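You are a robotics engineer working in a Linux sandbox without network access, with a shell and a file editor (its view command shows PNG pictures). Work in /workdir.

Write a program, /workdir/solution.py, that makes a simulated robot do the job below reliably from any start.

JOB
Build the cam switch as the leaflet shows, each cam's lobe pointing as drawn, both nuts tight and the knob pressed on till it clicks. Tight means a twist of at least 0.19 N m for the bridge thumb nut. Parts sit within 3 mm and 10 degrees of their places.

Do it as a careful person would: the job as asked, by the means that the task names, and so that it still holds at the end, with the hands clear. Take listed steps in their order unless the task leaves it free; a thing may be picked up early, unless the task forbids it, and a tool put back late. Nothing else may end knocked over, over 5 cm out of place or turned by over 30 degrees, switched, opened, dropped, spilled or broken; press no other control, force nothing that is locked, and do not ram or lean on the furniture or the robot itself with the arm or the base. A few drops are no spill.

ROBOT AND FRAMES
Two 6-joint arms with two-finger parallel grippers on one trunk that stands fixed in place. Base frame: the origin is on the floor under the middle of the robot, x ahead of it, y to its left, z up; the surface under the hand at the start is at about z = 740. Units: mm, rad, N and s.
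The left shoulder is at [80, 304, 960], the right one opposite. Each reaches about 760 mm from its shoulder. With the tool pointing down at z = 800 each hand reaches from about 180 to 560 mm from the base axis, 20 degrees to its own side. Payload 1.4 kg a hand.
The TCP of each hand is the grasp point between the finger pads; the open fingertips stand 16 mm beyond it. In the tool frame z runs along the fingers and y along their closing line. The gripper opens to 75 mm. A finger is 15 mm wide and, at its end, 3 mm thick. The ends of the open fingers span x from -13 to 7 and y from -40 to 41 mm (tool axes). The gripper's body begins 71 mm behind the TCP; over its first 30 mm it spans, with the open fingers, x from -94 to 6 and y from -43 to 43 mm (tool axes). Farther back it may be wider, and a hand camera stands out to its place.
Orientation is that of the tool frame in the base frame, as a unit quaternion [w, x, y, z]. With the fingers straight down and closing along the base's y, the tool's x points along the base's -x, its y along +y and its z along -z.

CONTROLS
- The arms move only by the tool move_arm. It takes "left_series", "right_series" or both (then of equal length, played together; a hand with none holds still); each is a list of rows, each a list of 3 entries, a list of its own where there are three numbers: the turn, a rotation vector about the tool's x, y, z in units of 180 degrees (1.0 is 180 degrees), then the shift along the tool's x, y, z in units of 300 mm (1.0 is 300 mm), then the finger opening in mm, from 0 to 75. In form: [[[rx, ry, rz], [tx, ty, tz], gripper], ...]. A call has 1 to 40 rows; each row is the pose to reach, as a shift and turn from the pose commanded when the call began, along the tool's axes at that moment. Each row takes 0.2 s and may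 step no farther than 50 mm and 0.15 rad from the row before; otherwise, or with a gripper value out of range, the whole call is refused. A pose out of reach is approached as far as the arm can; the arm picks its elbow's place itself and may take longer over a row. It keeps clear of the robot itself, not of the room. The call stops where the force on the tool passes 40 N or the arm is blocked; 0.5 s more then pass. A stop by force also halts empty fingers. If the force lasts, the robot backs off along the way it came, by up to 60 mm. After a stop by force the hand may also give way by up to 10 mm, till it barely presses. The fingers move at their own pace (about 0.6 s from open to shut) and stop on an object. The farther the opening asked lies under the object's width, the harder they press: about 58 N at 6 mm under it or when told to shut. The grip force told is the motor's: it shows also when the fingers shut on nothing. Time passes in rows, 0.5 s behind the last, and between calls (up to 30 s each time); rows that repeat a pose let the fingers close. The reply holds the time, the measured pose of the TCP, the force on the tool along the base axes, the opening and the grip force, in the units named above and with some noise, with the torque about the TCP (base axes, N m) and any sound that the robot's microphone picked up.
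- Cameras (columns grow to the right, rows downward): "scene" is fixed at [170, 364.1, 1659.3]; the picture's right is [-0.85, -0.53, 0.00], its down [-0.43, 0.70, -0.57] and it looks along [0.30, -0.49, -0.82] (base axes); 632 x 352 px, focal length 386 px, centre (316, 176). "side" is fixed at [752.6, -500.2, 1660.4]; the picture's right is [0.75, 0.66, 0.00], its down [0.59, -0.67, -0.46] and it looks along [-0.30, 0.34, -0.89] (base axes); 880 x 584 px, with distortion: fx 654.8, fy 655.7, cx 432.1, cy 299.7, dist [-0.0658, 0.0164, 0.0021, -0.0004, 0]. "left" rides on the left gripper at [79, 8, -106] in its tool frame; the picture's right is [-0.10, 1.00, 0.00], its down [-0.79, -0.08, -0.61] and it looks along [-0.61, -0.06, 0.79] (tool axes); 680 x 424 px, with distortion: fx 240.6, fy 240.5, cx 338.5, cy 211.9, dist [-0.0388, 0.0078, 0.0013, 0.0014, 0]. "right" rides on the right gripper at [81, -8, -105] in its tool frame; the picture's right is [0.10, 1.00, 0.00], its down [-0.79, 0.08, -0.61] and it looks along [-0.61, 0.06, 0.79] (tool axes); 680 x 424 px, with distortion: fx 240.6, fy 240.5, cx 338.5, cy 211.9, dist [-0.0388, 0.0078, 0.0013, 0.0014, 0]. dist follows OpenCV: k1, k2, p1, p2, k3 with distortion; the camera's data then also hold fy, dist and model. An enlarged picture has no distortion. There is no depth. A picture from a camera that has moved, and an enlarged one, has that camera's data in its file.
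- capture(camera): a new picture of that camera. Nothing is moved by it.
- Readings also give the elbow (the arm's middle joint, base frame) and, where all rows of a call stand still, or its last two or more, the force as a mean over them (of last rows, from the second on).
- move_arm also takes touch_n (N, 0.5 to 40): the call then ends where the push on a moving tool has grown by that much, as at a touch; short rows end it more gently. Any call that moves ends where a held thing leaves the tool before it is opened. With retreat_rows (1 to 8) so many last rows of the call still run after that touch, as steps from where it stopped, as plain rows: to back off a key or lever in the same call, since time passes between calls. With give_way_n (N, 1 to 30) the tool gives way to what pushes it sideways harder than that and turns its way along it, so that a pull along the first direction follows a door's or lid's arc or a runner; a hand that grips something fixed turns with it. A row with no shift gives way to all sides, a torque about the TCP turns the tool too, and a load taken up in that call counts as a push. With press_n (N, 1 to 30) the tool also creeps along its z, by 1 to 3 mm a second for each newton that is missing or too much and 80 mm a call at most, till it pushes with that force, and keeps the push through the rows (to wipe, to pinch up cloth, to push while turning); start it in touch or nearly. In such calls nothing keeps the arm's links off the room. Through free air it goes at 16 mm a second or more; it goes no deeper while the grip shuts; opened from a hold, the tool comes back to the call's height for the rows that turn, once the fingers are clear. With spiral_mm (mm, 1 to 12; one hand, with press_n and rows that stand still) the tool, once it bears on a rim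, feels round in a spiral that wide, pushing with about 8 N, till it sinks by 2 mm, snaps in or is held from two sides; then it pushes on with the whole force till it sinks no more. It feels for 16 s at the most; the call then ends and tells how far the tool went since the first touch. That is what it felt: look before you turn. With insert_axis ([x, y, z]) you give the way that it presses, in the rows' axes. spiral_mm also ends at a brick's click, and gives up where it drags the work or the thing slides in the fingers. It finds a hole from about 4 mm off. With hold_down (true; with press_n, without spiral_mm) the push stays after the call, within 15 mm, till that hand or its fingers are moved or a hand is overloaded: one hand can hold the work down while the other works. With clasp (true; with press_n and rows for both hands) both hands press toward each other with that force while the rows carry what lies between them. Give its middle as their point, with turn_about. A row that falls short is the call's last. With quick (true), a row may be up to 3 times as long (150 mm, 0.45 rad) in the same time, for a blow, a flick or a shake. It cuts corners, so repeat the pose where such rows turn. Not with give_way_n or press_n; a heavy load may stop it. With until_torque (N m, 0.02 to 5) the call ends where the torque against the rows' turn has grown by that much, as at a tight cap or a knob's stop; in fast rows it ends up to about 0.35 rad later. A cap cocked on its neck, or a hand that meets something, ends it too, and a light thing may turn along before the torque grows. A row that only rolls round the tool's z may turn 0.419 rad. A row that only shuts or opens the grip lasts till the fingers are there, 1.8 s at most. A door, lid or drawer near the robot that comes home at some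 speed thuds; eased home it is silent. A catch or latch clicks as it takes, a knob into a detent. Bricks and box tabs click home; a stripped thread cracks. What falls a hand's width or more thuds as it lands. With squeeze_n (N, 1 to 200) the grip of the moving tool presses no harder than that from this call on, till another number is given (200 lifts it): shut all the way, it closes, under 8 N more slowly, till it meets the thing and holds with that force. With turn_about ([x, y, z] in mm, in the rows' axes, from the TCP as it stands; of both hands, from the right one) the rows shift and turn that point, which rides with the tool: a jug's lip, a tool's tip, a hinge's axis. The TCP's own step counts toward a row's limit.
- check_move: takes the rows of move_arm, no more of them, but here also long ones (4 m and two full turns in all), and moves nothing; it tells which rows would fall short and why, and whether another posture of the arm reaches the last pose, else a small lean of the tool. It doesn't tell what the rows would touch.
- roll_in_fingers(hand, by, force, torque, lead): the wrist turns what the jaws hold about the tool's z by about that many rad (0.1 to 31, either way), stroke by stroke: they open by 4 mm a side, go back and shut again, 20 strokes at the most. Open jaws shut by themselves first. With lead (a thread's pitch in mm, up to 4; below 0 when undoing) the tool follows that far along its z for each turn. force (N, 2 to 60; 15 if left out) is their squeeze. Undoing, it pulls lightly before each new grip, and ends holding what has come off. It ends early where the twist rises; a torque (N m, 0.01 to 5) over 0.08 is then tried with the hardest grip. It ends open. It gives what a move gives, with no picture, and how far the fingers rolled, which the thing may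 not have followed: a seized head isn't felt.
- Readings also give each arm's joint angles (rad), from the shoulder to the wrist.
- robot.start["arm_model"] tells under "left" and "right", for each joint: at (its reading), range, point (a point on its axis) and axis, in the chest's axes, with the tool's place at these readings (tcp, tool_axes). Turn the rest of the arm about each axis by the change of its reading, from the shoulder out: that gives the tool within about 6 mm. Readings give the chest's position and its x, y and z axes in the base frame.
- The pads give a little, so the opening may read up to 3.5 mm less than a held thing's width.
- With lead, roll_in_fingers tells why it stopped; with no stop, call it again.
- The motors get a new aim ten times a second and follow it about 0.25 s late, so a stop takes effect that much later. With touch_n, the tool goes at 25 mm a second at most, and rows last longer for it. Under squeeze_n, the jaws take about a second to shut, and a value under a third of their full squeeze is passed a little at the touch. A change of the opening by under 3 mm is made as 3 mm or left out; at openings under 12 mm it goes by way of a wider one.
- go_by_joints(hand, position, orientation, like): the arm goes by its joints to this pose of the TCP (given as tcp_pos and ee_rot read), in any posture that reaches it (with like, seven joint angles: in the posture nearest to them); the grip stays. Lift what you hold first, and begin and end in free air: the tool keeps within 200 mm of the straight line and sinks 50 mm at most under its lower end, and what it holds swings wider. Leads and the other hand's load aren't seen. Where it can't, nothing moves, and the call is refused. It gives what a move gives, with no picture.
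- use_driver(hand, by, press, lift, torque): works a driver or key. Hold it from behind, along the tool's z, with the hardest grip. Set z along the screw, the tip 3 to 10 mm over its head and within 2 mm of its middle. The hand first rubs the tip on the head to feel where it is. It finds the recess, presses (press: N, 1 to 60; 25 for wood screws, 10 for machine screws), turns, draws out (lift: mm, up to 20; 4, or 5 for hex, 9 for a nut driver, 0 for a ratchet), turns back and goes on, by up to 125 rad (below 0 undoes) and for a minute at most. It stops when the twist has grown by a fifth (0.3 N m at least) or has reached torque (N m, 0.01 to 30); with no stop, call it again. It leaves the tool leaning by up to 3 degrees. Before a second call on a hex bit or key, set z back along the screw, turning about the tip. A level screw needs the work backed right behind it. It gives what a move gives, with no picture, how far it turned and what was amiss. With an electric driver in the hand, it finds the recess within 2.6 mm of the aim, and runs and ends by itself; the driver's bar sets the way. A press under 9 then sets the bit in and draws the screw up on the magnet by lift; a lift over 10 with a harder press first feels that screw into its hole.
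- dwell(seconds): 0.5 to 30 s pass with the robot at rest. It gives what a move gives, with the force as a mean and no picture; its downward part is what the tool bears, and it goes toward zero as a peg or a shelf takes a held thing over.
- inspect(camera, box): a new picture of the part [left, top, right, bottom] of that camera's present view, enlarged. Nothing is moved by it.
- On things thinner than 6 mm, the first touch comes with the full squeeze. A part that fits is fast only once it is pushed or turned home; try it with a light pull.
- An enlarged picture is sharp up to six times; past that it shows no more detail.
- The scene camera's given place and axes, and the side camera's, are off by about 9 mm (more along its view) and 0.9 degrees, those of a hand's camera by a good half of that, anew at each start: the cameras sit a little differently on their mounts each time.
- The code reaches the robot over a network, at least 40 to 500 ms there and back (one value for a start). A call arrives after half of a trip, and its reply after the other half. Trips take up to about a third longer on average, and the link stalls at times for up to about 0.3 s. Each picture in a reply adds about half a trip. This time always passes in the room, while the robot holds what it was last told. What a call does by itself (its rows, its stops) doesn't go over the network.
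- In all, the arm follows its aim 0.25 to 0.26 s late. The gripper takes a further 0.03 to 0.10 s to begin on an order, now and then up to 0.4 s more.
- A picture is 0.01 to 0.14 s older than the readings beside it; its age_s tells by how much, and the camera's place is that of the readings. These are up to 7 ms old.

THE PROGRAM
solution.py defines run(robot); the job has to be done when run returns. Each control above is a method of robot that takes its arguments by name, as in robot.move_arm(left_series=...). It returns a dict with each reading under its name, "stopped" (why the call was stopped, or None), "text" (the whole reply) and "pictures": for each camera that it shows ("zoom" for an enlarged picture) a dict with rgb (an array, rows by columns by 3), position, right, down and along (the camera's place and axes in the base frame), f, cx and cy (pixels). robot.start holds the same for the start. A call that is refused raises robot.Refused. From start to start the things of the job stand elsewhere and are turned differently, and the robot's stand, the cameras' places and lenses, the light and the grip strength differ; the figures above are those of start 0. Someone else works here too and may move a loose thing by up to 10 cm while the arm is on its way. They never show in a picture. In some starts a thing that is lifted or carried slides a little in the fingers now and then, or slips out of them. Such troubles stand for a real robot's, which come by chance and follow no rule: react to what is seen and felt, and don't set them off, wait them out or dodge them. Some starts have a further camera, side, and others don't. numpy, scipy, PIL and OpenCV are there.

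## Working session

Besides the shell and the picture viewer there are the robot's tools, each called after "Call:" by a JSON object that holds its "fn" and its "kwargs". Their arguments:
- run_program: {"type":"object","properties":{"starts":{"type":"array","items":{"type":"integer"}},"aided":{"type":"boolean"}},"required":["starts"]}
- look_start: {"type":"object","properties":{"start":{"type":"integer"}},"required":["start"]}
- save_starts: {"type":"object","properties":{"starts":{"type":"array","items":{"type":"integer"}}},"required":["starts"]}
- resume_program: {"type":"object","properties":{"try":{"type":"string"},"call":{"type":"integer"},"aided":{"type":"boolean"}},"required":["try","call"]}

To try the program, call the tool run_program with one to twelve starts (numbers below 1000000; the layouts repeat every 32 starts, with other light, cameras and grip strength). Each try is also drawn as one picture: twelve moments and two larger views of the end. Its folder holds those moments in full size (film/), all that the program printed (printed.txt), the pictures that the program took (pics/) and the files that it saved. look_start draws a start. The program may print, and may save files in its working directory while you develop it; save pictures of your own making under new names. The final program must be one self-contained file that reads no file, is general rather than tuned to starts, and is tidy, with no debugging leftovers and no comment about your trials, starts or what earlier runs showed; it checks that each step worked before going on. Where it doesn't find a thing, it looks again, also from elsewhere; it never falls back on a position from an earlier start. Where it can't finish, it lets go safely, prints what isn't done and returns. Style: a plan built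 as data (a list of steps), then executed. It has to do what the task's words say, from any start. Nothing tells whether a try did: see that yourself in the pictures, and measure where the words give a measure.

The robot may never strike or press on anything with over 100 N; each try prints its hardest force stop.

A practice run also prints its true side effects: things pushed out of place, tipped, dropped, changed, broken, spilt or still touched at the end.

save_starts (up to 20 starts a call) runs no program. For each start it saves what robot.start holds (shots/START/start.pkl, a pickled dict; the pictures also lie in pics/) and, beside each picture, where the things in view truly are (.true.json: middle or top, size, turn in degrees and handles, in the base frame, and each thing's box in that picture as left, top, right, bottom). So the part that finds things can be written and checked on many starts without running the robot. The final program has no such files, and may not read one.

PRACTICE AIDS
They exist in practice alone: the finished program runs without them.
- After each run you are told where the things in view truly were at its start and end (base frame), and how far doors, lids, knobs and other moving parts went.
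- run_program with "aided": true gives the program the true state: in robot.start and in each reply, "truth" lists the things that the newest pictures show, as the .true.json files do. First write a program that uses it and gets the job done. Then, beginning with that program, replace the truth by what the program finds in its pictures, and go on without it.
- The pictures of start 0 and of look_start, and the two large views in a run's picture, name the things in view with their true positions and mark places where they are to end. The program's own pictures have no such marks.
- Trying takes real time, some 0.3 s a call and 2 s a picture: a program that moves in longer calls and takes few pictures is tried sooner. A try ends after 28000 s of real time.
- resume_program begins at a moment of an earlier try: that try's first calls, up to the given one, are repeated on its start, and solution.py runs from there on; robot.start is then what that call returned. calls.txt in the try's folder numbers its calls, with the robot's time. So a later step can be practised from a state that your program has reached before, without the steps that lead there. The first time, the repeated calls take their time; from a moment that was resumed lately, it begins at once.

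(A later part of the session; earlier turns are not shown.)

```bash
cd /workdir; cat src/25_shapes.py src/27_kinds.py src/30_chain.py
```

```text
# ---------------------------------------------------------------- shapes
# The base's frame lies in the middle of the plate's underside, x toward the shaft. Each part's
# frame lies in its underside too, z up when it is seated.

BASE_HEIGHT = TABLE + 3.5  # it stands on feet
PLATE_TOP = 11.85
STUDS = [(-56, 0), (56, 0)]
SHAFT = (13, 0)
PIN_CENTRE = (-17, 0)
PIN_OFFSETS = np.array([(-5.15, -11.1), (5.15, 11.1)])
PIN_TIP, SHOULDER, SHAFT_TIP, STUD_TIP = 73.5, 75, 94, 95
AXIS = (0, 0)


def base_shape():
    shape = Shape()
    plate = rect(142.9, 82.9)
    shape.prism(level(plate, 0), level(plate, PLATE_TOP), (0.3, 0.1, 0.1), (20, 2))
    for screw in rect(124, 64):
        shape.circle(screw, 12.55, 4, 1.5, 16)
        shape.circle(screw, 12.55, 1.9, 0.7, 10)
    for stud in STUDS:
        hexagon = ring(6.03, 6, stud, 30)
        shape.prism(level(hexagon, PLATE_TOP), level(hexagon, SHOULDER), (1, 0.6, 0.3), (2, 12))
        shape.cone(stud, SHOULDER, 2.9, STUD_TIP - 1.2, 2.9, 0.7, 6)
        shape.cone(stud, STUD_TIP - 1.2, 2.9, STUD_TIP, 2)
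        shape.circle(stud, STUD_TIP, 2, 1, 12)
        shape.circle(stud, SHOULDER, 2.9, 0.3, 8)
    square = rect(10.03, 10.03, SHAFT)
    shape.prism(level(square, PLATE_TOP), level(square, 71), (1, 0.6, 0.3), (3, 12))
    shape.prism(level(square, 71), level(rect(5.9, 5.9, SHAFT), 74.9), (0.5, 1, 0), (2, 2))
    shape.cone(SHAFT, 74.9, 2.98, SHAFT_TIP - 1.5, 2.98, 1, 6)
    shape.cone(SHAFT, SHAFT_TIP - 1.5, 2.98, SHAFT_TIP, 2)
    shape.circle(SHAFT, SHAFT_TIP, 2, 1, 12)
    for pin in PIN_CENTRE + PIN_OFFSETS:
        shape.cone(pin, PLATE_TOP, 1.35, PIN_TIP - 1.3, 1.35, 1, 14)
        shape.cone(pin, PIN_TIP - 1.3, 1.35, PIN_TIP, 0.45, 0.5, 1)
        shape.circle(pin, PIN_TIP, 0.45, 0.4, 6)
        shape.circle(pin, PLATE_TOP, 1.35, 0.3, 6)
    shape.outline([(x, -42.1, 6.2 + z) for x, z in rect(68.8, 6.2)], 0.6, 6)  # the label
    return shape


def barrier_shape():
    shape = Slab(20.1, 34.1, 5.05, 0.45)
    for hole, z in product(PIN_OFFSETS, (0.12, 4.93)):
        shape.circle(hole, z, 1.9, 1.6, 12)
    return shape


def switch_shape():
    shape = Shape()
    shape.prism(level(rect(15.8, 27.7), 0), level(rect(15.8, 27.7), 10.15), (1, 1, 0.7), (10, 4))
    for hole, z in product(PIN_OFFSETS, (0, 10.15)):
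        shape.circle(hole, z, 1.88, 0.7, 12)
    for y in (-9, 0, 9):  # terminals
        for aside, z in ((0.3, 7.4), (-0.3, 7.4), (0, 2.1)):
            shape.line((-8.3, y + aside, z), (-15, y + aside, z), 0.7, 4)
        shape.line((-15, y, 2.1), (-15, y, 7.4), 0.7, 2)
    for z in (4.1, 7.25):  # lever
        shape.line((8.65, -12, z), (11.54, 12, z), 0.5, 10)
    shape.line((11.54, 12, 4.1), (11.54, 12, 7.25), 0.5, 2)
    return shape


def cam_shape():
    shape = Shape()
    shape.cone(AXIS, 0, 15, 12.1, 15, 1, 5)
    shape.cone(AXIS, 12.1, 10.05, 14.93, 10.05, 0.5, 1)
    shape.circle(AXIS, 0, 15.01, 0.8, 32, (35, 325))
    shape.circle(AXIS, 12.1, 14.8, 1, 32, (35, 325))
    shape.circle(AXIS, 12.1, 10.05, 0.3, 16)
    shape.circle(AXIS, 14.93, 10.05, 0.7, 24)
    lobe = [(12.7, -8.35), (20.11, -4.62), (22.19, -2.07), (22.19, 2.07), (20.11, 4.62), (12.7, 8.35)]
    foot, top = level(lobe, 0), level(lobe, 12.1)
    shape.solid(foot, top)
    for k, count in enumerate((5, 2, 2, 2, 5)):
        shape.line(foot[k], foot[k + 1], 1, count)
        shape.line(top[k], top[k + 1], 1.3, count)
        shape.line(foot[k], top[k], 0.3 * (k > 0), 3)
    for z in (0, 14.93):
        shape.outline(level(rect(10.71, 10.71), z), 1.3, 6)
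    return shape


def bridge_shape():
    shape = Shape()
    shape.prism(level(rect(135.7, 29.7), 0), level(rect(135.7, 29.7), 7.7), (1, 0.5, 0.6), (18, 2))
    for hole, z in product(STUDS + [SHAFT], (0, 7.7)):
        shape.circle(hole, z, 3.6, 1.2, 12)
    return shape


def nut_shape():
    shape = Shape()
    shape.cone(AXIS, 0, 7.33, 0.55, 7.89)
    shape.cone(AXIS, 0.55, 7.89, 4.95, 7.89, 1, 3)
    shape.cone(AXIS, 4.95, 12, 5.65, 12.69)
    shape.cone(AXIS, 5.65, 12.69, 14.35, 12.69, 1, 5)
    shape.cone(AXIS, 14.35, 12.69, 15, 12)
    for z, radius, weight, count in ((0, 7.33, 0.8, 20), (0.55, 7.9, 0.6, 20), (4.95, 7.9, 1, 20), (4.95, 12, 0.8, 32),
                                     (5.65, 12.69, 0.8, 32), (14.35, 12.7, 0.6, 32), (15, 12, 0.8, 32),
                                     (0, 3.98, 1, 12), (15, 3.98, 1, 12)):
        shape.circle(AXIS, z, radius, weight, count)
    return shape


def knob_shape():
    shape = Shape()
    shape.cone(AXIS, 0, 11.55, 0.7, 12.05)
    shape.cone(AXIS, 0.7, 12.25, 12.45, 12.25, 1, 8)
    shape.cone(AXIS, 12.45, 12.05, 16, 11, 1, 2)
    for z, radius, weight, count in ((0, 11.55, 1, 32), (0.7, 12.15, 0.5, 32), (12.45, 12.15, 0.7, 32), (16, 11, 1, 32),
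                                     (0, 3.3, 1, 12)):
        shape.circle(AXIS, z, radius, weight, count)
    return shape


@cache
def gripper_shape(opening, with_camera=False):
    """Fingers and body in the tool frame; the edges are those that the hand's camera sees."""
    shape = Shape()
    sections = [(16, -5, 3), (-11.4, -31.5, 7.1), (-36, -55, 17), (-52, -94, 23), (-71, -94, 30)]  # z, back, thickness
    for side in (-1, 1):
        def on(x, depth, z):
            return x, side * (opening / 2 + depth), z
        for pair in zip(sections, sections[1:]):
            shape.solid([on(x, depth, z) for z, back, thick in pair for x in (back, 7) for depth in (0, thick)])
        shape.line(on(7, 3.04, 13.5), on(7, 7.08, -9.44), 1, 12)
        shape.line(on(7, 7.08, -11.44), on(7.42, 16.58, -35), 1, 12)
        shape.line(on(6.4, 0.5, 15.4), on(6.4, 2, 15.4), 2, 3)
        shape.line(on(3, 0.1, 14.56), on(-0.95, 0.1, 14.56), opening > 45, 6)
        shape.line(on(-4.95, 0.1, 14), on(-22, 0.1, -5), opening > 45, 12)
    shape.solid(level(rect(100, 86, (-44, 0)), -71), level(rect(100, 86, (-44, 0)), -170))
    if with_camera:
        shape.solid([(x, y, z) for x, z in ((6, -106), (72, -98), (98, -114), (90, -136), (6, -136)) for y in (-22, 22)])
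    return shape


BASE = base_shape()


# ---------------------------------------------------------------- the kinds of parts

PAD = np.array([1.5, 0, 10.5])  # the middle of the pads' ends in the tool frame
ROLLS = np.arange(0, 360, 6)
ALONG_X, ALONG_Y, ALONG_Z = rz(90), rz(0), rx(90)  # frames whose y is a closing line
ROUND = rz(np.arange(0, 360, 15))


@dataclass(frozen=True, eq=False)
class Kind:
    name: str
    shape: Shape
    tone: tuple  # brightness, red against blue and green against both, as logarithms relative to the table's
    tolerance: tuple
    area: float  # as seen from above
    jaws: list  # (middle, closing line, width, half the height of the gripped faces, cost)
    spins: np.ndarray  # poses in its own frame that look and serve alike
    faces: list  # (turn, degrees by which it may be off and still drop onto that face)
    askew: int = 0  # how many of the last jaws meet it askew, so that it swings round into the first

    @cached_property
    def middle(self):
        return (self.shape.corners.min(0) + self.shape.corners.max(0)) / 2

    @property
    def round(self):
        return len(self.spins) > 2

    @cached_property
    def radius(self):
        return norm(self.shape.corners - self.middle, axis=1).max()

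    @property
    def long(self):
        return self.radius > 40

    @property
    def reach(self):
        """How far out the holes lie that its heading has to bring over their posts."""
        return 0 if self.round else 0.6 * self.radius

    @cached_property
    def grips(self):
        """Tool poses in the part's frame, by jaw, side and roll."""
        return np.array([pose(middle) @ pose(R=line @ side @ ry(ROLLS)) @ pose(-PAD)
                         for middle, line, *_ in self.jaws for side in rz([0, 180])])

    @cached_property
    def jaw_data(self):
        """Width, half height and cost, in step with the grips."""
        return np.repeat([jaw[2:] for jaw in self.jaws], 2, axis=0).T[..., None]

    @cached_property
    def held_as(self):
        """For each row of the grips, the row that it has become once the fingers are shut."""
        return np.r_[:2 * (len(self.jaws) - self.askew), [0, 1] * self.askew].astype(int)

    def swung(self, grip):
        """The grip once the part has swung round in the closing fingers."""
        skew = wrapped(2 * heading(grip[:3, 1]) - 180) / 2 if self.askew else 0
        return about(at(grip, PAD), rz(-skew)) @ grip

    def like(self, T, other):
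        """The pose T; that of a round part is spun to match the other."""
        M = inv(T) @ other
        return T @ pose(R=spin(2, np.arctan2(M[1, 0] - M[0, 1], M[0, 0] + M[1, 1]))) if self.round else T

    def facing(self, view, T):
        """How squarely it shows its flat side, from 0 to 1."""
        return 1 if self.round else abs(unit(T[:3, 3] - view.camera[:3, 3]) @ T[:3, 2])

    def slid(self, view, tool, grip):
        """The poses into which it may have slid from a grip and in which it can be made out."""
        if self.long:
            poses = tool @ about(PAD, ry(range(-40, 41, 4))) @ inv(grip)
            poses = [T @ pose([along, 0, 0]) for T in poses for along in range(-20, 21, 4)]
        else:
            poses = [tool @ about(PAD, ry(a) @ rz(b)) @ inv(grip) for a in range(-40, 41, 10) for b in range(-24, 25, 12)]
        return [T for T in poses if self.facing(view, T) > (0.05 if self.long else 0.25)]

    def fit(self, view, guess, *details):
        """Fits it to a picture. Seen edge on, it has few edges and these fit anywhere, so they count less."""
        T, score = fit([(self.shape, view)], guess, *details)
        return T, score * min(1, 0.55 + 1.5 * self.facing(view, T))

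    def lowest(self, T):
        return at(T, self.shape.corners)[:, 2].min()

    def foot(self, T):
        return np.r_[at(T, self.middle)[:2], self.lowest(T)]

    def lying(self, place, R):
        """The pose in which it is turned by R and stands on a place."""
        T = pose(place - R @ self.middle, R)
        return shifted(T, UP * (place[2] - self.lowest(T)))


def cam_kind(colour, tone, tolerance=(0.25, 0.3, 0.12)):
    jaws = [((3.6, 0, 6), ALONG_X, 37.2, 6, 0)] + [((0, 0, 6), rz(skew), 30, 6, abs(skew) / 200) for skew in (0, -25, 25)]
    faces = [(rx(0), 24), (rx(180), 12)] + [(ry(90) @ rz(flank), 12) for flank in (-56, 56)]
    return Kind(f"{colour} cam", cam_shape(), tone, tolerance, 900, jaws, pose(R=rz([0])), faces)


DARK = (-0.65, 0.04, -0.03), (0.22, 0.12, 0.06)
TIPPED = [(rx(0), 24), (ry(90), 12), (ry(-90), 12), (rx(180), 24)]
BARRIER = Kind("barrier", barrier_shape(), (0.1, 0.8, -0.12), (0.25, 0.25, 0.08), 720,
               [((0, 0, 2.5), ALONG_Y, 34, 2.5, 0), ((0, 0, 2.5), ALONG_X, 20, 2.5, 0.1)], pose(R=rz([0, 180])),
               [(rx(0), 24), (rx(180), 24), (ry(90), 6)])
SWITCH = Kind("switch", switch_shape(), *DARK, 600,
              [((0, 0, 5), ALONG_Y, 27.7, 5, 0), ((-2.5, 0, 5), ALONG_X, 25, 3, 4)]
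              + [((0, 0, 5), rz(skew), 32, 5, 2.5) for skew in (-25, 25)],
              pose(R=rz([0])), [(rx(0), 24), (rx(180), 24), (ry(-90), 6), (ry(90), 0), (rx(90), 0), (rx(-90), 0)])
RED_CAM = cam_kind("red", (-0.23, 1.0, -0.48))
YELLOW_CAM = cam_kind("yellow", (0, 1.32, 0.44))
BLUE_CAM = cam_kind("blue", (-0.21, -0.94, -0.12))
WHITE_CAM = cam_kind("white", (0.52, 0.09, -0.01), (0.08, 0.06, 0.04))
BRIDGE = Kind("bridge", bridge_shape(), (0.42, 0.06, -0.04), (0.16, 0.045, 0.04), 4000,
              [((x, 0, 3.85), ALONG_Y, 29.7, 3.85, cost) for x, cost in ((-12, 0), (12, 0.1), (-33, 0.6), (33, 0.6))]
              + [((-12, 0, 3.85), rz(skew), 44, 3.85, 2.5) for skew in (-32, 32)],
              pose([(0, 0, 0), (0, 0, 7.7)], rx([0, 180])), [(rx(0), 12)], askew=2)
NUT = Kind("thumb nut", nut_shape(), (0.05, 1.1, 0.3), (0.35, 0.35, 0.12), 560,
           [((0, 0, 10), ALONG_Y, 25, 4, 0), ((0, 0, 7.4), ALONG_Z, 14.8, 5, 0.5)], pose(R=ROUND),
           TIPPED + [(ry(47), 0), (ry(-47), 0)])
KNOB = Kind("knob", knob_shape(), *DARK, 600,
            [((0, 0, 9), ALONG_Y, 24.4, 3.5, 0), ((0, 0, 8), ALONG_Z, 16, 7, 0.5)], pose(R=ROUND), TIPPED)


# ---------------------------------------------------------------- arms

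MOVING_JOINTS = [0, 1, 3, 4, 5, 6]
LEAST_ELBOW = np.radians(40)  # the readings stray far from the truth on a straighter arm
PLATFORM = np.array([184, 866])  # the robot's own platform lies behind this x and under this z
HAND_OUTLINE = gripper_shape(50, True).samples(3, 40)


class Chain:
    """Closed-form kinematics. The joints are swing, shoulder, elbow, pitch, yaw and roll."""

    def __init__(self, start, side):
        model = start["arm_model"][side]
        chest = pose(start["chest position"], np.array(start["chest axes"]).T)
        upright = np.array([0, 0, 0, 0, np.pi / 2, 0])
        motion, points = chest, []
        for joint, angle in zip(MOVING_JOINTS, upright):
            point, axis = np.array(model["point"][joint]), unit(np.array(model["axis"][joint]))
            points.append(at(motion, point))
            motion = motion @ about(point, turn(axis * (angle - model["at"][joint])))
        swing, shoulder, elbow, pitch, yaw, roll = points
        wrist = np.array([roll[0], swing[1], yaw[2]])
        self.foot = np.array([swing[0], swing[1], 0])
        self.shoulder = (shoulder - self.foot)[[0, 2]]
        self.links = np.array([norm(elbow - shoulder), norm(pitch - elbow), wrist[2] - pitch[2]])
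        self.crook = np.arctan2(elbow[0] - pitch[0], pitch[2] - elbow[2])
        self.tool = at(motion, model["tcp"]) - wrist
        self.limit = np.abs(np.array(model["range"])[MOVING_JOINTS] - upright[:, None]).min(1)

    def forward(self, q):
        lean = np.cumsum(q[..., 1:4], -1) - [0, self.crook, 0]
        out, up = self.shoulder[0] + np.sin(lean) @ self.links, self.shoulder[1] + np.cos(lean) @ self.links
        R = spin(2, q[..., 0]) @ spin(1, lean[..., 2]) @ spin(0, q[..., 4]) @ spin(2, q[..., 5])
        wrist = np.stack([out * np.cos(q[..., 0]), out * np.sin(q[..., 0]), up], -1)
        return pose(self.foot + wrist + R @ self.tool, R)

    def stretch(self, q):
        return self.links[0] * np.sin(q[1]) + self.links[1] * np.sin(q[1] + q[2] - self.crook)

    def joints(self, T):
        """The joint angles for poses; beyond reach the elbow comes out straight."""
        x, y, z = np.moveaxis(T[..., :3, 3] - T[..., :3, :3] @ self.tool - self.foot, -1, 0)
        swing = np.arctan2(y, x)
        R = spin(2, -swing) @ T[..., :3, :3]
        lean = np.arctan2(R[..., 0, 2], R[..., 2, 2]) % (2 * np.pi)
        upper, fore, hand = self.links
        out = np.hypot(x, y) - self.shoulder[0] - hand * np.sin(lean)
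        up = z - self.shoulder[1] - hand * np.cos(lean)
        bend = np.arccos(np.clip((out ** 2 + up ** 2 - upper ** 2 - fore ** 2) / (2 * upper * fore), -1, 1))
        shoulder = np.arctan2(out, up) - np.arctan2(fore * np.sin(bend), upper + fore * np.cos(bend))
        elbow = bend + self.crook
        return np.stack([swing, shoulder, elbow, lean - shoulder - elbow,
                         -np.arcsin(np.clip(R[..., 1, 2], -1, 1)), np.arctan2(R[..., 1, 0], R[..., 1, 1])], -1)

    def slack(self, q):
        """The least angle left to any joint's end; 100 mm left to the platform count as 1 rad."""
        room = self.limit - np.abs(q) - 0.09
        room[..., 2] = np.minimum(q[..., 2] - LEAST_ELBOW, 2.5 - q[..., 2])
        T = self.forward(q)[..., [0, 2], :]
        clear = (T[..., :3] @ HAND_OUTLINE.T + (T[..., 3] - PLATFORM)[..., None]).max(-2).min(-1)
        return np.minimum(room.min(-1), clear / 100)
```

```bash
cd /workdir; cat src/40_hand.py src/50_calib.py src/60_find.py
```

```text
# How far each joint's aim has to lead it before it moves, upward and downward in its reading,
# and how much farther for each metre that the arm is stretched out.
FRICTION = np.radians([[0.5, 0.55, 0.9, 0.95, 0.95, 0.8], [-0.5, -0.5, -1.15, -1.0, -0.95, -0.85]])
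FRICTION_GROWTH = np.radians([[0, 2.45, 0, 0, 0, 0], [0, -3.3, 0, 0, 0, 0]])
# A one-row pulse moves a joint by this share of its size beyond a threshold.
PULSE_GAIN = np.array([1, 1, 1, 0.5, 0.48, 0.42])
PULSE_THRESHOLD = np.radians([0, 0, 0, 1.05, 1.3, 1.15])
STIFFNESS = np.array([80, 80, 80, 10, 10, 10])  # N m for each rad that a joint is off its aim
WRIST, FINE = [3, 4, 5], [1, 3, 4, 5]
CARRY_HEIGHT = 885.0


def camera_pose(picture):
    axes = np.array([picture["right"], picture["down"], picture["along"]]).T
    return pose(picture["position"], Rotation.from_matrix(axes).as_matrix())


def row_lengths(A, B):
    """How many rows of move_arm it takes from one pose to another."""
    return max(norm(B[:3, 3] - A[:3, 3]) / 48, norm(turn_of(inv(A) @ B)) / 0.145)


class Hand:
    """One arm with its gripper and camera. Poses given to and by it are true ones, not readings."""

    def __init__(self, robot, side):
        self.robot, self.side = robot, side
        self.sign = 1 if side == "left" else -1
        self.chain = Chain(robot.start, side)
        self.errors = np.zeros(15)  # joint offsets behind the tool's turn, those behind its place, a shift
        self.friction = np.zeros((2, 6))  # what this arm has beyond the usual
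        self.thresholds = np.tile(PULSE_THRESHOLD, (2, 1))  # upward and downward
        self.take_in(robot.start)
        self.aim = self.read
        self.drift = np.inf  # the calls since the aim was last known for sure
        self.opening = 75
        self.lens = robot.start["pictures"][side]
        self.mount = self.stated_mount = inv(self.read) @ camera_pose(self.lens)
        self.looks = 0
        self.base = None  # where this hand last saw the base
        self.grip = None  # the tool's pose in the frame of the part that it holds
        self.grip_seen = False

    # ---- where it is

    def take_in(self, reply):
        self.read = pose(reply[self.side + "_tcp_pos"],
                         Rotation.from_quat(np.roll(reply[self.side + "_ee_rot"], -1)).as_matrix())
        self.width = reply[self.side + "_gripper_width"]
        self.reply = reply

    @property
    def q(self):
        return self.chain.joints(self.read)

    @property
    def tool(self):
        return self.forward(self.q)

    def forward(self, q, errors=None):
        turned, placed, shift = np.split(self.errors if errors is None else errors, [6, 12])
        return pose(self.chain.forward(q + placed)[..., :3, 3] + shift, self.chain.forward(q + turned)[..., :3, :3])

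    def joints(self, T):
        read = T
        for _ in range(3):
            q = self.chain.joints(read)
            read, got = self.chain.forward(q), self.forward(q)
            read = pose(read[..., :3, 3] + T[..., :3, 3] - got[..., :3, 3], (read @ inv(got) @ T)[..., :3, :3])
        return self.chain.joints(read)

    def slack(self, T):
        return np.minimum(self.chain.slack(self.joints(T)), self.chain.slack(self.chain.joints(T)))

    # ---- seeing

    def look(self, points):
        """An enlarged picture of the place that the points span."""
        local = at(inv(self.tool @ self.mount), points)
        flat = np.clip(local[:, :2] / np.maximum(local[:, 2:], 1), -1.6, 1.6)
        square = (flat ** 2).sum(1, keepdims=True)
        k1, k2 = self.lens["dist"][:2]
        pixels = flat * (1 + k1 * square + k2 * square ** 2) * self.lens["f"] + [self.lens["cx"], self.lens["cy"]]
        size = np.array(self.lens["rgb"].shape[1::-1])
        low, high = np.clip(pixels.min(0), 0, size), np.clip(pixels.max(0), 0, size)
        half = np.maximum((high - low) / 2, size / 12)
        middle = np.clip((low + high) / 2, half, size - half)
        box = np.r_[middle - half, middle + half].round(1).tolist()
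        picture = self.robot.inspect(camera=self.side, box=box)["pictures"]["zoom"]
        self.looks += 1
        self.stated_mount = blend(self.stated_mount, inv(self.read) @ camera_pose(picture), 1 / min(self.looks, 15))
        self.read = camera_pose(picture) @ inv(self.stated_mount)
        return View(picture, self.tool @ self.mount)

    def fingers(self):
        """The gripper as a screen for fits."""
        return gripper_shape(round(self.width * 2) / 2), self.tool

    # ---- moving

    def send(self, aims, openings=None, **options):
        """Plays joint aims as rows, filled in and split into calls as the limits ask."""
        rows, last = [], self.aim
        for q, opening in zip(aims, [self.opening] * len(aims) if openings is None else openings):
            T = self.chain.forward(q)
            count = max(1, int(np.ceil(row_lengths(last, T))))
            rows += [(blend(last, T, k / count), opening) for k in range(1, count + 1)]
            last = T
        while rows:
            batch, rows = rows[:40], rows[40:]
            steps = [(inv(self.aim) @ T, opening) for T, opening in batch]
            series = [[(turn_of(S) / np.pi).tolist(), (S[:3, 3] / 300).tolist(), float(opening)] for S, opening in steps]
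            self.take_in(self.robot.move_arm(**{self.side + "_series": series}, **options))
            self.aim, self.opening = batch[-1]
            self.drift += 1
            if self.reply["stopped"] or "out of reach" in self.reply["text"]:
                self.aim, self.drift = self.read, np.inf
                return False
        return True

    def ramp(self, poses, start, pace=0.8):
        """Joint aims that ease along poses from the joints at start, each leading its joint by the friction."""
        path = [start] + list(self.joints(np.array(poses)))
        read = self.chain.forward(np.array(path))
        marks = np.cumsum([0] + [row_lengths(A, B) + 1e-6 for A, B in zip(read, read[1:])])
        strides = np.r_[0.4, 0.8, np.ones(max(0, int(np.ceil(marks[-1] / pace - 2.1)))), 0.55, 0.25, 0.1]
        stops = np.cumsum(strides) / strides.sum() * marks[-1]
        qs = np.array([np.interp(stops, marks, joint) for joint in np.transpose(path)]).T
        aims, way, held = [], np.zeros(6), start.copy()
        for q in qs:
            due = np.abs(q - held) > np.radians(0.15)
            way[due], held[due] = np.sign(q - held)[due], q[due]
            leads = FRICTION + self.friction + FRICTION_GROWTH * self.chain.stretch(q) / 1000
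            aims.append(q + np.select([way > 0, way < 0], leads))
        return aims + aims[-1:] * 2 + [qs[-1]]

    def pressing(self, q, force):
        """How far the joints' aims have to lead for the pads to press down with that force."""
        heights = (self.chain.forward(q + 1e-3 * np.eye(7, 6)) @ [*PAD, 1])[:, 2]
        return force * (heights[6] - heights[:6]) / STIFFNESS

    @property
    def twist(self):
        """The lesser of two measures of the torque about the upright: the reading, and how far the wrist lags."""
        lag = self.chain.joints(self.aim)[5] - self.q[5]
        return min(abs(self.reply[self.side + "_ft_torque"][2]), abs(STIFFNESS[5] * lag))

    def follow(self, poses, free=True, opening=None, push=0):
        """Goes along poses, changing the opening at the highest. A free move also teaches the friction."""
        aims = self.ramp(poses, self.q)
        aims[:-1] = [q + self.pressing(q, push) for q in aims[:-1]]
        heights = self.chain.forward(np.array(aims))[:, 2, 3]
        risen = np.maximum.accumulate(heights > heights.max() - 8)
        if not self.send(aims, np.where(risen, self.opening if opening is None else opening, self.opening)):
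            raise Trouble(f"the {self.side} arm was stopped on its way")
        if free:
            lead, short = aims[-2] - aims[-1], np.clip(aims[-1] - self.q, -0.008, 0.008)
            self.friction = np.clip(self.friction + 0.2 * short * [lead > 0, lead < 0], -0.009, 0.009)

    @staticmethod
    def line(A, B):
        count = int(np.ceil(row_lengths(A, B) * 2)) + 1
        return [blend(A, B, k / count) for k in range(1, count + 1)]

    def glide(self, *goals, **options):
        """Goes along straight lines through the goals."""
        self.follow([T for A, B in zip([self.tool, *goals], goals) for T in self.line(A, B)], **options)

    def climb(self, T):
        """Poses from T straight up to carrying height, drawn in toward the shoulder only where reach asks."""
        inward = unit((self.chain.foot - T[:3, 3]) * [1, 1, 0])
        ups = np.arange(0, max(1, CARRY_HEIGHT + 5 - T[2, 3]), 10)
        poses = shifted(T, ups[:, None, None] * UP + np.outer(np.arange(0, 120, 3), inward))
        return list(poses[np.arange(len(ups)), np.argmax(np.minimum(self.slack(poses), min(0.01, self.slack(T))), 1)])

    def travel(self, goal, opening=None):
        """Goes up, over everything that stands on the table and down to the goal."""
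        if self.slack(goal) < -0.05:
            raise Trouble(f"a place is out of the {self.side} arm's reach")
        if self.drift > 30:
            self.send(self.ramp(self.climb(self.tool), self.q))
            self.fix_aim()
        up, down = self.climb(self.tool), self.climb(goal)[::-1]
        share = np.linspace(0, 1, 20)[1:-1, None]
        over = self.forward(self.joints(up[-1]) * (1 - share) + self.joints(down[0]) * share)
        over[:, 2, 3] = np.maximum(over[:, 2, 3], min(up[-1][2, 3], down[0][2, 3]))
        self.follow(up + list(over) + down, opening=opening)

    def fix_aim(self):
        """Rows count from the robot's own aim; after a stop or many calls it is set anew, in free air."""
        here = self.read
        try:
            self.take_in(self.robot.go_by_joints(
                hand=self.side, position=here[:3, 3].tolist(), like=list(self.reply[self.side + "_joint angles"]),
                orientation=np.roll(Rotation.from_matrix(here[:3, :3]).as_quat(), 1).tolist()))
            self.aim, self.drift = here, 0
        except self.robot.Refused:
            pass

    def steps_to(self, goal, point):
        """Shoulder and wrist steps that bring a point of the tool and its heading to the goal's.

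        Also gives how far each of these steps moves the point."""
        q, here = self.q, self.tool
        moves = np.array([np.r_[at(T, point) - at(here, point), turn_of(T @ inv(here))[2]]
                          for T in [*self.forward(q + np.eye(6)[FINE] * 1e-3), goal]])
        steps, shifts = np.zeros(6), np.zeros((6, 3))
        steps[FINE] = np.linalg.solve(moves[:4].T, moves[4]) * 1e-3
        shifts[FINE] = moves[:4, :3] * steps[FINE, None] * 1e3
        return steps, shifts

    def line_up(self, goal, point, tolerance, reach=12):
        """Nudges the wrist till the shoulder alone would bring the tool to the goal.

        Reach is how far the work extends from the point. Says whether it was lined up already."""
        for count in range(3):
            steps, shifts = self.steps_to(goal, point)
            miss = norm(shifts[WRIST].sum(0)) + reach * abs(steps[5])
            trace('  lineup', count, miss, np.degrees(steps[FINE]), shifts[1, 2])
            if miss < tolerance:
                break
            steps[:3] = 0
            due = np.abs(steps) * [0, 0, 0, 250, 170, 45 + reach] > tolerance / 4
            ways, q = due * np.array([steps > 0, steps < 0]), self.q
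            size = np.minimum(np.abs(steps) / PULSE_GAIN + (ways * self.thresholds).sum(0), np.radians(4.5))
            self.send([q + due * np.sign(steps) * size, q + due * steps])
            short = np.clip(np.sign(steps) * (q + steps - self.q) / PULSE_GAIN, -0.008, 0.008)
            self.thresholds = np.clip(self.thresholds + 0.4 * ways * short, *np.radians([0.4, 2.6]))
        return count == 0

    def swung(self, T, height):
        """Where the shoulder alone takes a tool pose when it lifts the fingertips by that height."""
        q, step = self.joints(T), np.eye(6)[1] * 1e-3
        return self.forward(q + step * height / (at(self.forward(q + step), PAD) - at(T, PAD))[2])

    def sink(self, depth):
        self.follow([self.swung(self.tool, -depth)], free=False)

    def set_opening(self, opening, **options):
        self.send([self.q] * 2, [self.opening, opening], **options)

    def shut(self, squeeze=200):
        self.set_opening(0, squeeze_n=squeeze)

    def park(self):
        rest = pose([300, self.sign * 330, 960], pointing(0, 5))
        if norm(self.tool[:3, 3] - rest[:3, 3]) > 60:
            self.travel(rest)


# ---------------------------------------------------------------- learning the robot's errors

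BASE_MIDDLE = np.array([0, 0, 45.0])
BASE_SPAN = np.vstack([level(rect(150, 90), 0), level(rect(124, 20), 100)])


def span(middle, reach):
    """The corners of a cube."""
    return middle + reach * np.array(list(product((-1, 1), repeat=3)))


def levelled(base):
    return pose(at(base, BASE_MIDDLE) - BASE_MIDDLE, rz(heading(base[:3, 0])))


def viewing(hand, point, yaw, tilt, distance, ahead=14):
    """The tool pose that has the point in sight, so many degrees clear of the fingertips.

    The tilt is raised as far as reach asks."""
    R = pointing(yaw, tilt + np.arange(0, 50, 3))
    sight = R @ ry(ahead) @ hand.mount[:3, 2]
    poses = pose(point - distance * sight - R @ hand.mount[:3, 3], R)
    return poses[np.argmax(np.minimum(hand.slack(poses), 0.25))]


def learn_mount(hand):
    """Finds where the camera sits by looking at the fingers over the bare table."""
    for place in ([320, 280], [310, 200], [310, 370]):
        hand.travel(pose([place[0], hand.sign * place[1], 900], pointing(0, -10)))
        sights = []
        for opening in (70, 46, 20):
            hand.set_opening(opening)
            view = hand.look(at(hand.tool, [(7, y, z) for y in (-54, 54) for z in (-40, 34)]))
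            view.camera = hand.mount
            sights.append((gripper_shape(hand.width), view))
        guesses = shifted(pose(), np.outer(np.arange(-12, 13, 3), hand.mount[:3, 2]))
        fits = [fit(sights, pose(at(T, [5, 0, 10]) - [5, 0, 10]), (10, 6, 3, 3), spread=[8] * 3 + [0.4] * 3)
                for T in search(sights[0][0], guesses, sights[0][1], 40, 1)[:3]]
        T, score = max(fits, key=score_of)
        trace('mount', hand.side, T[:3, 3], np.degrees(turn_of(T)), [round(f[1], 2) for f in fits])
        if score > 0.45:
            hand.mount = inv(T) @ hand.mount
            return
    raise Trouble(f"the {hand.side} camera does not show its fingers clearly")


def find_base(hand, shape):
    """Tries every turn and place of the base in a wide picture. Gives the picture and the pose."""
    for y, yaw in ((0, -25), (120, -5), (-120, -40), (0, 0)):
        middle = np.array([510, hand.sign * y, BASE_HEIGHT])
        hand.travel(viewing(hand, middle + 30 * UP, hand.sign * yaw, 12, 400, 18))
        view = hand.look(middle + np.vstack([level(rect(230, 560), z) for z in (0, 100)]))
        guesses = [pose(middle + [0, aside, 0], R) for aside in range(-180, 181, 90) for R in rz(np.arange(0, 360, 8))]
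        T, score = best_of(shape, guesses, view, 70, 1, [hand.fingers()], 10)
        view = hand.look(at(T, BASE_SPAN * 1.3))
        guesses = [shifted(T @ pose(R=R), T[:3, 2] * z) for R in rz([-5, 0, 5, 175, 180, 185]) for z in (-15, 0, 15)]
        T, score = best_of(shape, guesses, view, 50, 2, [hand.fingers()], 12)
        trace('find base', hand.side, T[:3, 3], heading(T[:3, 0]), score)
        if score > 0.55:
            return view, T
    raise Trouble(f"the {hand.side} camera does not find the base")


def calibrate(hands):
    """Looks at the base from several sides with each hand and learns how far the readings are off."""
    sightings = []
    for hand in hands:
        learn_mount(hand)
        view, base = find_base(hand, BASE)
        sightings.append((hand, hand.q, inv(view.camera) @ base))
        learn_errors(hands, sightings, base)
        outward = heading(hand.base[:3, 3] - hand.chain.foot)
        for yaw, tilt, distance in ((-35, 10, 290), (0, 25, 270), (35, 10, 290), (0, 0, 270)):
            stand = viewing(hand, at(hand.base, BASE_MIDDLE), outward + yaw, tilt, distance)
            if hand.slack(stand) > 0.05:
                hand.travel(stand)
                view = hand.look(at(hand.base, BASE_SPAN * 1.15))
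                base, score = track(BASE, [view], hand.base, 20, [hand.fingers()])
                trace('base view', score)
                if score > 0.4:
                    sightings.append((hand, hand.q, inv(view.camera) @ base))
                    learn_errors(hands, sightings, hand.base)
        hand.park()


def learn_errors(hands, sightings, base):
    """Fits the arms' errors and the base's place to sightings of (hand, joints, base in the camera's frame)."""
    def base_at(x):
        return pose([x[0], x[1], BASE_HEIGHT], rz(x[2]))

    def misses(x):
        errors = dict(zip(hands, x[3:].reshape(-1, 15) * scale))
        out = [x[3:]]
        for hand, q, seen in sightings:
            M = inv(base_at(x)) @ hand.forward(q, errors[hand]) @ hand.mount @ seen
            out += [at(M, BASE_MIDDLE) - BASE_MIDDLE, np.degrees(turn_of(M)) / 0.25]
        return np.concatenate(out)

    scale = np.r_[np.radians([0.7, 0.01, 0.01, 3, 3, 4] + [0.7] * 6), 8, 8, 8]
    start = np.r_[base[:2, 3], heading(base[:, 0]), np.concatenate([hand.errors / scale for hand in hands])]
    best = least_squares(misses, start, loss="soft_l1", f_scale=2)
    for hand, errors in zip(hands, best.x[3:].reshape(-1, 15)):
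        hand.errors, hand.base = errors * scale, base_at(best.x)
    trace('errors', np.abs(best.fun[30:]).reshape(-1, 6).max(1), best.x[:3])


# ---------------------------------------------------------------- finding parts

CELL = 2.0
BOARD, CLUTTER = 8.0, 28.0  # heights of the boards, and the most that a loose thing reaches, over the table
LEAFLET_SLOPE = 2.2


def tones_of(view):
    red, green, blue = np.moveaxis(np.log(view.image + 6), -1, 0)
    return np.dstack([(red + green + blue) / 3, red - blue, green - (red + blue) / 2])


def silhouette(view, shape, T, grow=1):
    mask = np.zeros(view.size[::-1], np.uint8)
    for corners in shape.pieces:
        local = at(inv(view.camera) @ T, corners)
        if local[:, 2].min() > 5:
            cv2.fillConvexPoly(mask, cv2.convexHull(view.project(local).round().astype(np.int32)), 1)
    return cv2.dilate(mask, np.ones((2 * grow + 1,) * 2, np.uint8)) > 0


class Survey:
    """What a wide picture tells of a stretch of the table: where things are and how high they stand."""

    def __init__(self, view, screens, middle):
        self.view, self.screens, self.middle = view, screens, middle
        self.origin = np.array([190, middle - 340])
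        self.grid = self.origin + CELL * np.stack(np.mgrid[:295, :340], -1)
        self.hidden = np.any([silhouette(view, *screen, 3) for screen in screens], axis=0)
        tones = tones_of(view)
        self.table_tone = np.median(self.flat(tones, 0)[self.flat(~self.hidden, 0) > 0], axis=0)
        self.tones = tones - self.table_tone

    def flat(self, image, height):
        """The picture laid out on the grid as if all in it were at that height."""
        pixels = self.view.pixel(np.dstack([self.grid, np.full(self.grid.shape[:2], TABLE + height)]))
        return cv2.remap(image.astype(np.float32), pixels.astype(np.float32), None, cv2.INTER_LINEAR)

    def spots(self, kind):
        """Places that have the kind's colour over about its area, the likeliest first."""
        alike = (norm((self.tones - kind.tone) / kind.tolerance, axis=-1) < 1.9) & ~self.hidden
        mask = ndimage.binary_fill_holes(ndimage.binary_closing(self.flat(alike, 13) > 0.5))
        mask = ndimage.binary_opening(mask, np.ones((4, 4)))
        (labels, count), depth = ndimage.label(mask), CELL * ndimage.distance_transform_edt(mask)
        spots = []
        for label in range(1, count + 1):
            cells = self.grid[labels == label]
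            share, place = len(cells) * CELL ** 2 / kind.area, cells.mean(0)
            thin = np.log(8 / min(8, depth[labels == label].max()))
            if 0.12 < share < 6 and place[0] < 700:
                spots.append((max(abs(np.log(share)), 0.5) + 2 * thin + place[0] / 500, np.r_[place, TABLE + 13]))
        return [place for _, place in sorted(spots, key=lambda spot: spot[0])]

    def outlines(self, kind):
        """Places where the edges of a long part are met, the best first. Bare metal has no colour to go by."""
        view, eye, fits, places = self.view, self.view.camera[:3, 3], [], []
        turns = [yaw @ roll for yaw in rz(np.arange(0, 180, 5)) for roll in rx([0, -13, 13])]
        for x, y in product((330, 480, 620), (-150, 0, 150)):
            place = np.array([x, self.middle + y, TABLE + 13])
            guesses = search(kind.shape, [pose(place - R @ kind.middle, R) for R in turns], view,
                             95 * view.f / norm(place - eye), 1, self.screens)
            fits += [fit([(kind.shape, view)], T, (4, 3), self.screens, [30] * 3 + [12] * 3) for T in guesses[:4]]
        for T, score in sorted(fits, key=score_of, reverse=True):
            sight = at(T, kind.middle) - eye
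            place = eye + sight * (TABLE + 13 - eye[2]) / sight[2]
            if score > 0.45 and place[0] < 690 and all(norm(place - other) > 25 for other in places):
                places.append(place)
        return places

    def places(self, kind):
        return self.outlines(kind)[:3] + self.spots(kind)[:3] if kind.long else self.spots(kind)[:6]

    def heights(self, without=None):
        """Heights over the table of the ground and of all that stands on it, leaving one (shape, pose) out."""
        bright, warm, green = np.moveaxis(cv2.blur(self.tones, (3, 3)), -1, 0)
        contrast = bright - cv2.medianBlur(np.uint8(np.clip(bright * 100 + 128, 0, 255)), 61) / 100 + 1.28
        bare = (np.abs(green) < 0.07) & (warm > -0.1) & (warm < 0.24) & (bright > -0.6) & (contrast > -0.33)
        bare &= (contrast < 0.09) | ((warm > 0.1) & (bright < 0.38))
        unknown = self.hidden | (silhouette(self.view, *without, 3) if without else False)
        thing = ndimage.binary_closing(ndimage.binary_opening(~bare & ~unknown, np.ones((4, 4))), np.ones((7, 7)))
        bare &= ~ndimage.binary_dilation(thing, iterations=3)
        nearest = ndimage.distance_transform_edt(~bare | unknown, return_distances=False, return_indices=True)
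        board = ndimage.binary_opening((warm > 0.075)[tuple(nearest)], np.ones((9, 9)))
        ground = BOARD * (self.flat(board, BOARD) > 0.5)
        top, standing = ground.copy(), np.ones(ground.shape, bool)
        for height in np.arange(4, CLUTTER + 1, 4):
            standing &= (height <= ground) | (self.flat(thing, height) > 0.5)
            top[standing] = np.maximum(top[standing], height)
        leaflet = ndimage.binary_closing((top > ground) & (self.grid[..., 0] > 660), np.ones((5, 5)))
        leaflet = ndimage.binary_opening(ndimage.binary_fill_holes(leaflet), np.ones((18, 18)))
        return ground, top + LEAFLET_SLOPE * CELL * np.cumsum(np.maximum.accumulate(leaflet, 0), 0)

    def cells(self, points):
        index = ((points[..., :2] - self.origin) / CELL).round().astype(int)
        return tuple(np.moveaxis(np.clip(index, 0, np.array(self.grid.shape[:2]) - 1), -1, 0))

    def surroundings(self, kind, T):
        """Heights round a part, as a function of the offset from its foot."""
        ground, top = self.heights((kind.shape, T))
        eye, middle = self.view.camera[:3, 3], at(T, kind.middle)
        corners = at(T, kind.shape.corners)
        low = corners[corners[:, 2] < corners[:, 2].min() + 1]
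        for support in (0, BOARD):
            place = eye + (middle - eye) * (TABLE + support - eye[2]) / (kind.lowest(T) - eye[2])
            if ground[self.cells(place + (low - middle) * 0.8)].mean() < 0.4 * BOARD:
                break
        top = ndimage.maximum_filter(top, 3) - support
        return lambda offsets: top[self.cells(place + offsets)]


def bare_table(offsets):
    return np.zeros(offsets.shape[:-1])


def has_colour(kind, view, T, table_tone):
    inner = at(T, kind.middle + 0.6 * (kind.shape.corners - kind.middle))
    pixels = view.pixel(inner)
    x, y = pixels[view.inside(pixels)].round().astype(int).T
    return len(x) > 3 and norm((np.median(tones_of(view)[y, x], 0) - table_tone - kind.tone) / kind.tolerance) < 3.5


def recognise(kind, view, place, radius, screens):
    """Tries every way that the part may lie or lean near a place. Gives the best pose and its score."""
    scale = view.f / norm(place - view.camera[:3, 3])
    leans = [turn(np.radians(angle) * np.r_[way, 0]) for angle in ((10,) if kind.long else (20, 38)) for way in ring(1, 8)]
    yaws = rz(np.arange(0, 360, 4 if kind.long else 12))
    groups = [(0, yaws[:1] if kind.round else yaws), (0.02, leans if kind.round else [a @ b for a in leans for b in yaws])]
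    groups += [(0.03 if face[2, 2] < -0.9 else 0.05, yaws @ face) for face, _ in kind.faces[1:]]
    found = []
    for doubt, turns in groups:
        guesses = [pose(place - R @ kind.middle, R) for R in turns]
        for T in search(kind.shape, guesses, view, radius * scale, max(2, round(scale / 1.7)), screens)[:4]:
            T, score = kind.fit(view, T, (9, 5, 3, 3), screens, [30] * 3 + [12] * 3)
            found.append((T, score - doubt))
        if max([score for _, score in found], default=0) > 0.8:
            break
    return max(found, key=score_of, default=(None, 0))
```

```bash
cd /workdir; cat dev/rec.py dev/x_main.py dev/x_lim.py
```

```text
# ======== dev only
import pickle, time, traceback
np.set_printoptions(precision=2,suppress=True,linewidth=220)
class Rec:
    def __init__(s,robot): s.r=robot; s.start=robot.start; s.Refused=robot.Refused; s.log=[]; s.tag=''; s.n=0; s.clock=0; s.saved=False
    def __getattr__(s,n):
        def f(**kw):
            r=getattr(s.r,n)(**kw); d=dict(r); s.n+=1; s.clock=r.get('clock',s.clock); d['n']=s.n
            d['pictures']={c:{k:(cv2.imencode('.jpg',v,[1,96,cv2.IMWRITE_JPEG_SAMPLING_FACTOR,cv2.IMWRITE_JPEG_SAMPLING_FACTOR_444])[1] if k=='rgb' else v) for k,v in p.items()} for c,p in r.get('pictures',{}).items()}
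            s.log.append((s.tag,n,kw,d)); return r
        return f
    def note(s,**kw): s.log.append((s.tag,'note',kw,{'n':s.n}))
    def save(s):
        with open('log.pkl','ab') as f: pickle.dump((None if s.saved else s.start,s.log),f)
        s.saved=True; s.log=[]
def run(robot):
    robot=Rec(robot); REC.append(robot); t=time.time()
    try: main(robot)
    except Exception: traceback.print_exc(file=__import__('sys').stdout)
    finally: robot.save(); print('real',round(time.time()-t),'cpu',round(time.process_time()),'MB',__import__('resource').getrusage(0).ru_maxrss//1024)
def trace(*a):
    with open('trace.txt','a') as f: print(f'[{REC[0].n if REC else 0} {REC[0].clock if REC else 0:.0f}]',*[round(float(x),2) if isinstance(x,(float,np.floating)) else x for x in a],file=f)
REC=[]
_send=Hand.send
def _logged(self,aims,openings=None,**o):
    q0=self.q; ok=_send(self,aims,openings,**o)
    if REC: REC[0].note(send=self.side,q0=q0,aims=np.array(aims),q1=self.q,ok=ok,tool=self.tool)
    return ok
Hand.send=_logged
_look=Hand.look
def _looked(self,points):
    v=_look(self,points)
    if REC: REC[0].note(look=self.side,cam=v.camera,tool=self.tool,width=self.width,base=self.base,grip=self.grip)
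    return v
Hand.look=_looked
def state_of(b): return dict(number=b.number,hands=[{k:v for k,v in vars(h).items() if k not in('robot','chain','lens','reply')}|{'reply':{k:v for k,v in h.reply.items() if k not in('pictures','arm_model')}} for h in b.hands],
    more={k:v for k,v in vars(b).items() if k not in('robot','setbacks','hands','route','number','placer')},placer=b.placer and b.hands.index(b.placer))
BUILDER=[]
def note_state(**kw):
    if BUILDER: REC[0].note(state=state_of(BUILDER[0])|kw,**kw)
_do=Builder.do_step
class Done(BaseException): pass
def _stepped(self,*a):
    r=REC[0]; note_state(step=self.number); r.tag=f's{self.number}'; trace('=== step',self.number,self.kind.name)
    if self.number>=LIMIT: raise Done
    _do(self,*a); r.save()
Builder.do_step=_stepped
_fol=Hand.follow
def _followed(self,*a,**k):
    _fol(self,*a,**k); note_state(midstep=True)
KEEP=[]
_att=Builder.attempt
def _attempt(self,a):
    if KEEP and (k:=KEEP.pop()): self.rest,self.last_seen,self.placer=k
    return _att(self,a)
Builder.attempt=_attempt
Hand.follow=_followed
def signature(r):
    return np.array(r['left_tcp_pos']+r['right_tcp_pos'] if isinstance(r.get('left_tcp_pos'),list) else np.r_[r['left_tcp_pos'],r['right_tcp_pos']]) if 'left_tcp_pos' in r else np.tile(r['pictures']['zoom']['position'],2)
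RES=None; EXPERIMENT=None
def main(robot):
    global calibrate
    robot.tag='calib'
    if 'arm_model' not in robot.start or (RES and robot.start.get('clock')!=0):
        import base64,zlib
        items=pickle.loads(zlib.decompress(base64.b64decode(RES)))
        sig,n,start,state=min(items,key=lambda it:norm(it[0]-signature(robot.start)))
        print('resumed at',n,'sig miss',norm(sig-signature(robot.start)))
        for p in start['pictures'].values(): p['rgb']=np.zeros(p['rgb'],np.uint8)
        robot.start=start; robot.n=n
        b=Builder(robot); b.number=state['number']; vars(b).update(state.get('more',{}))
        for h,s in zip(b.hands,state['hands']): vars(h).update(s)
        calibrate=lambda *a:None
        if state.get('placer') is not None: b.placer=b.hands[state['placer']]
        KEEP.append((b.rest,b.last_seen,b.placer) if state.get('midstep') else None)
    else: b=Builder(robot)
    BUILDER.append(b)
    try: EXPERIMENT(b) if EXPERIMENT else b.build()
    except Done: pass
LIMIT=99
```

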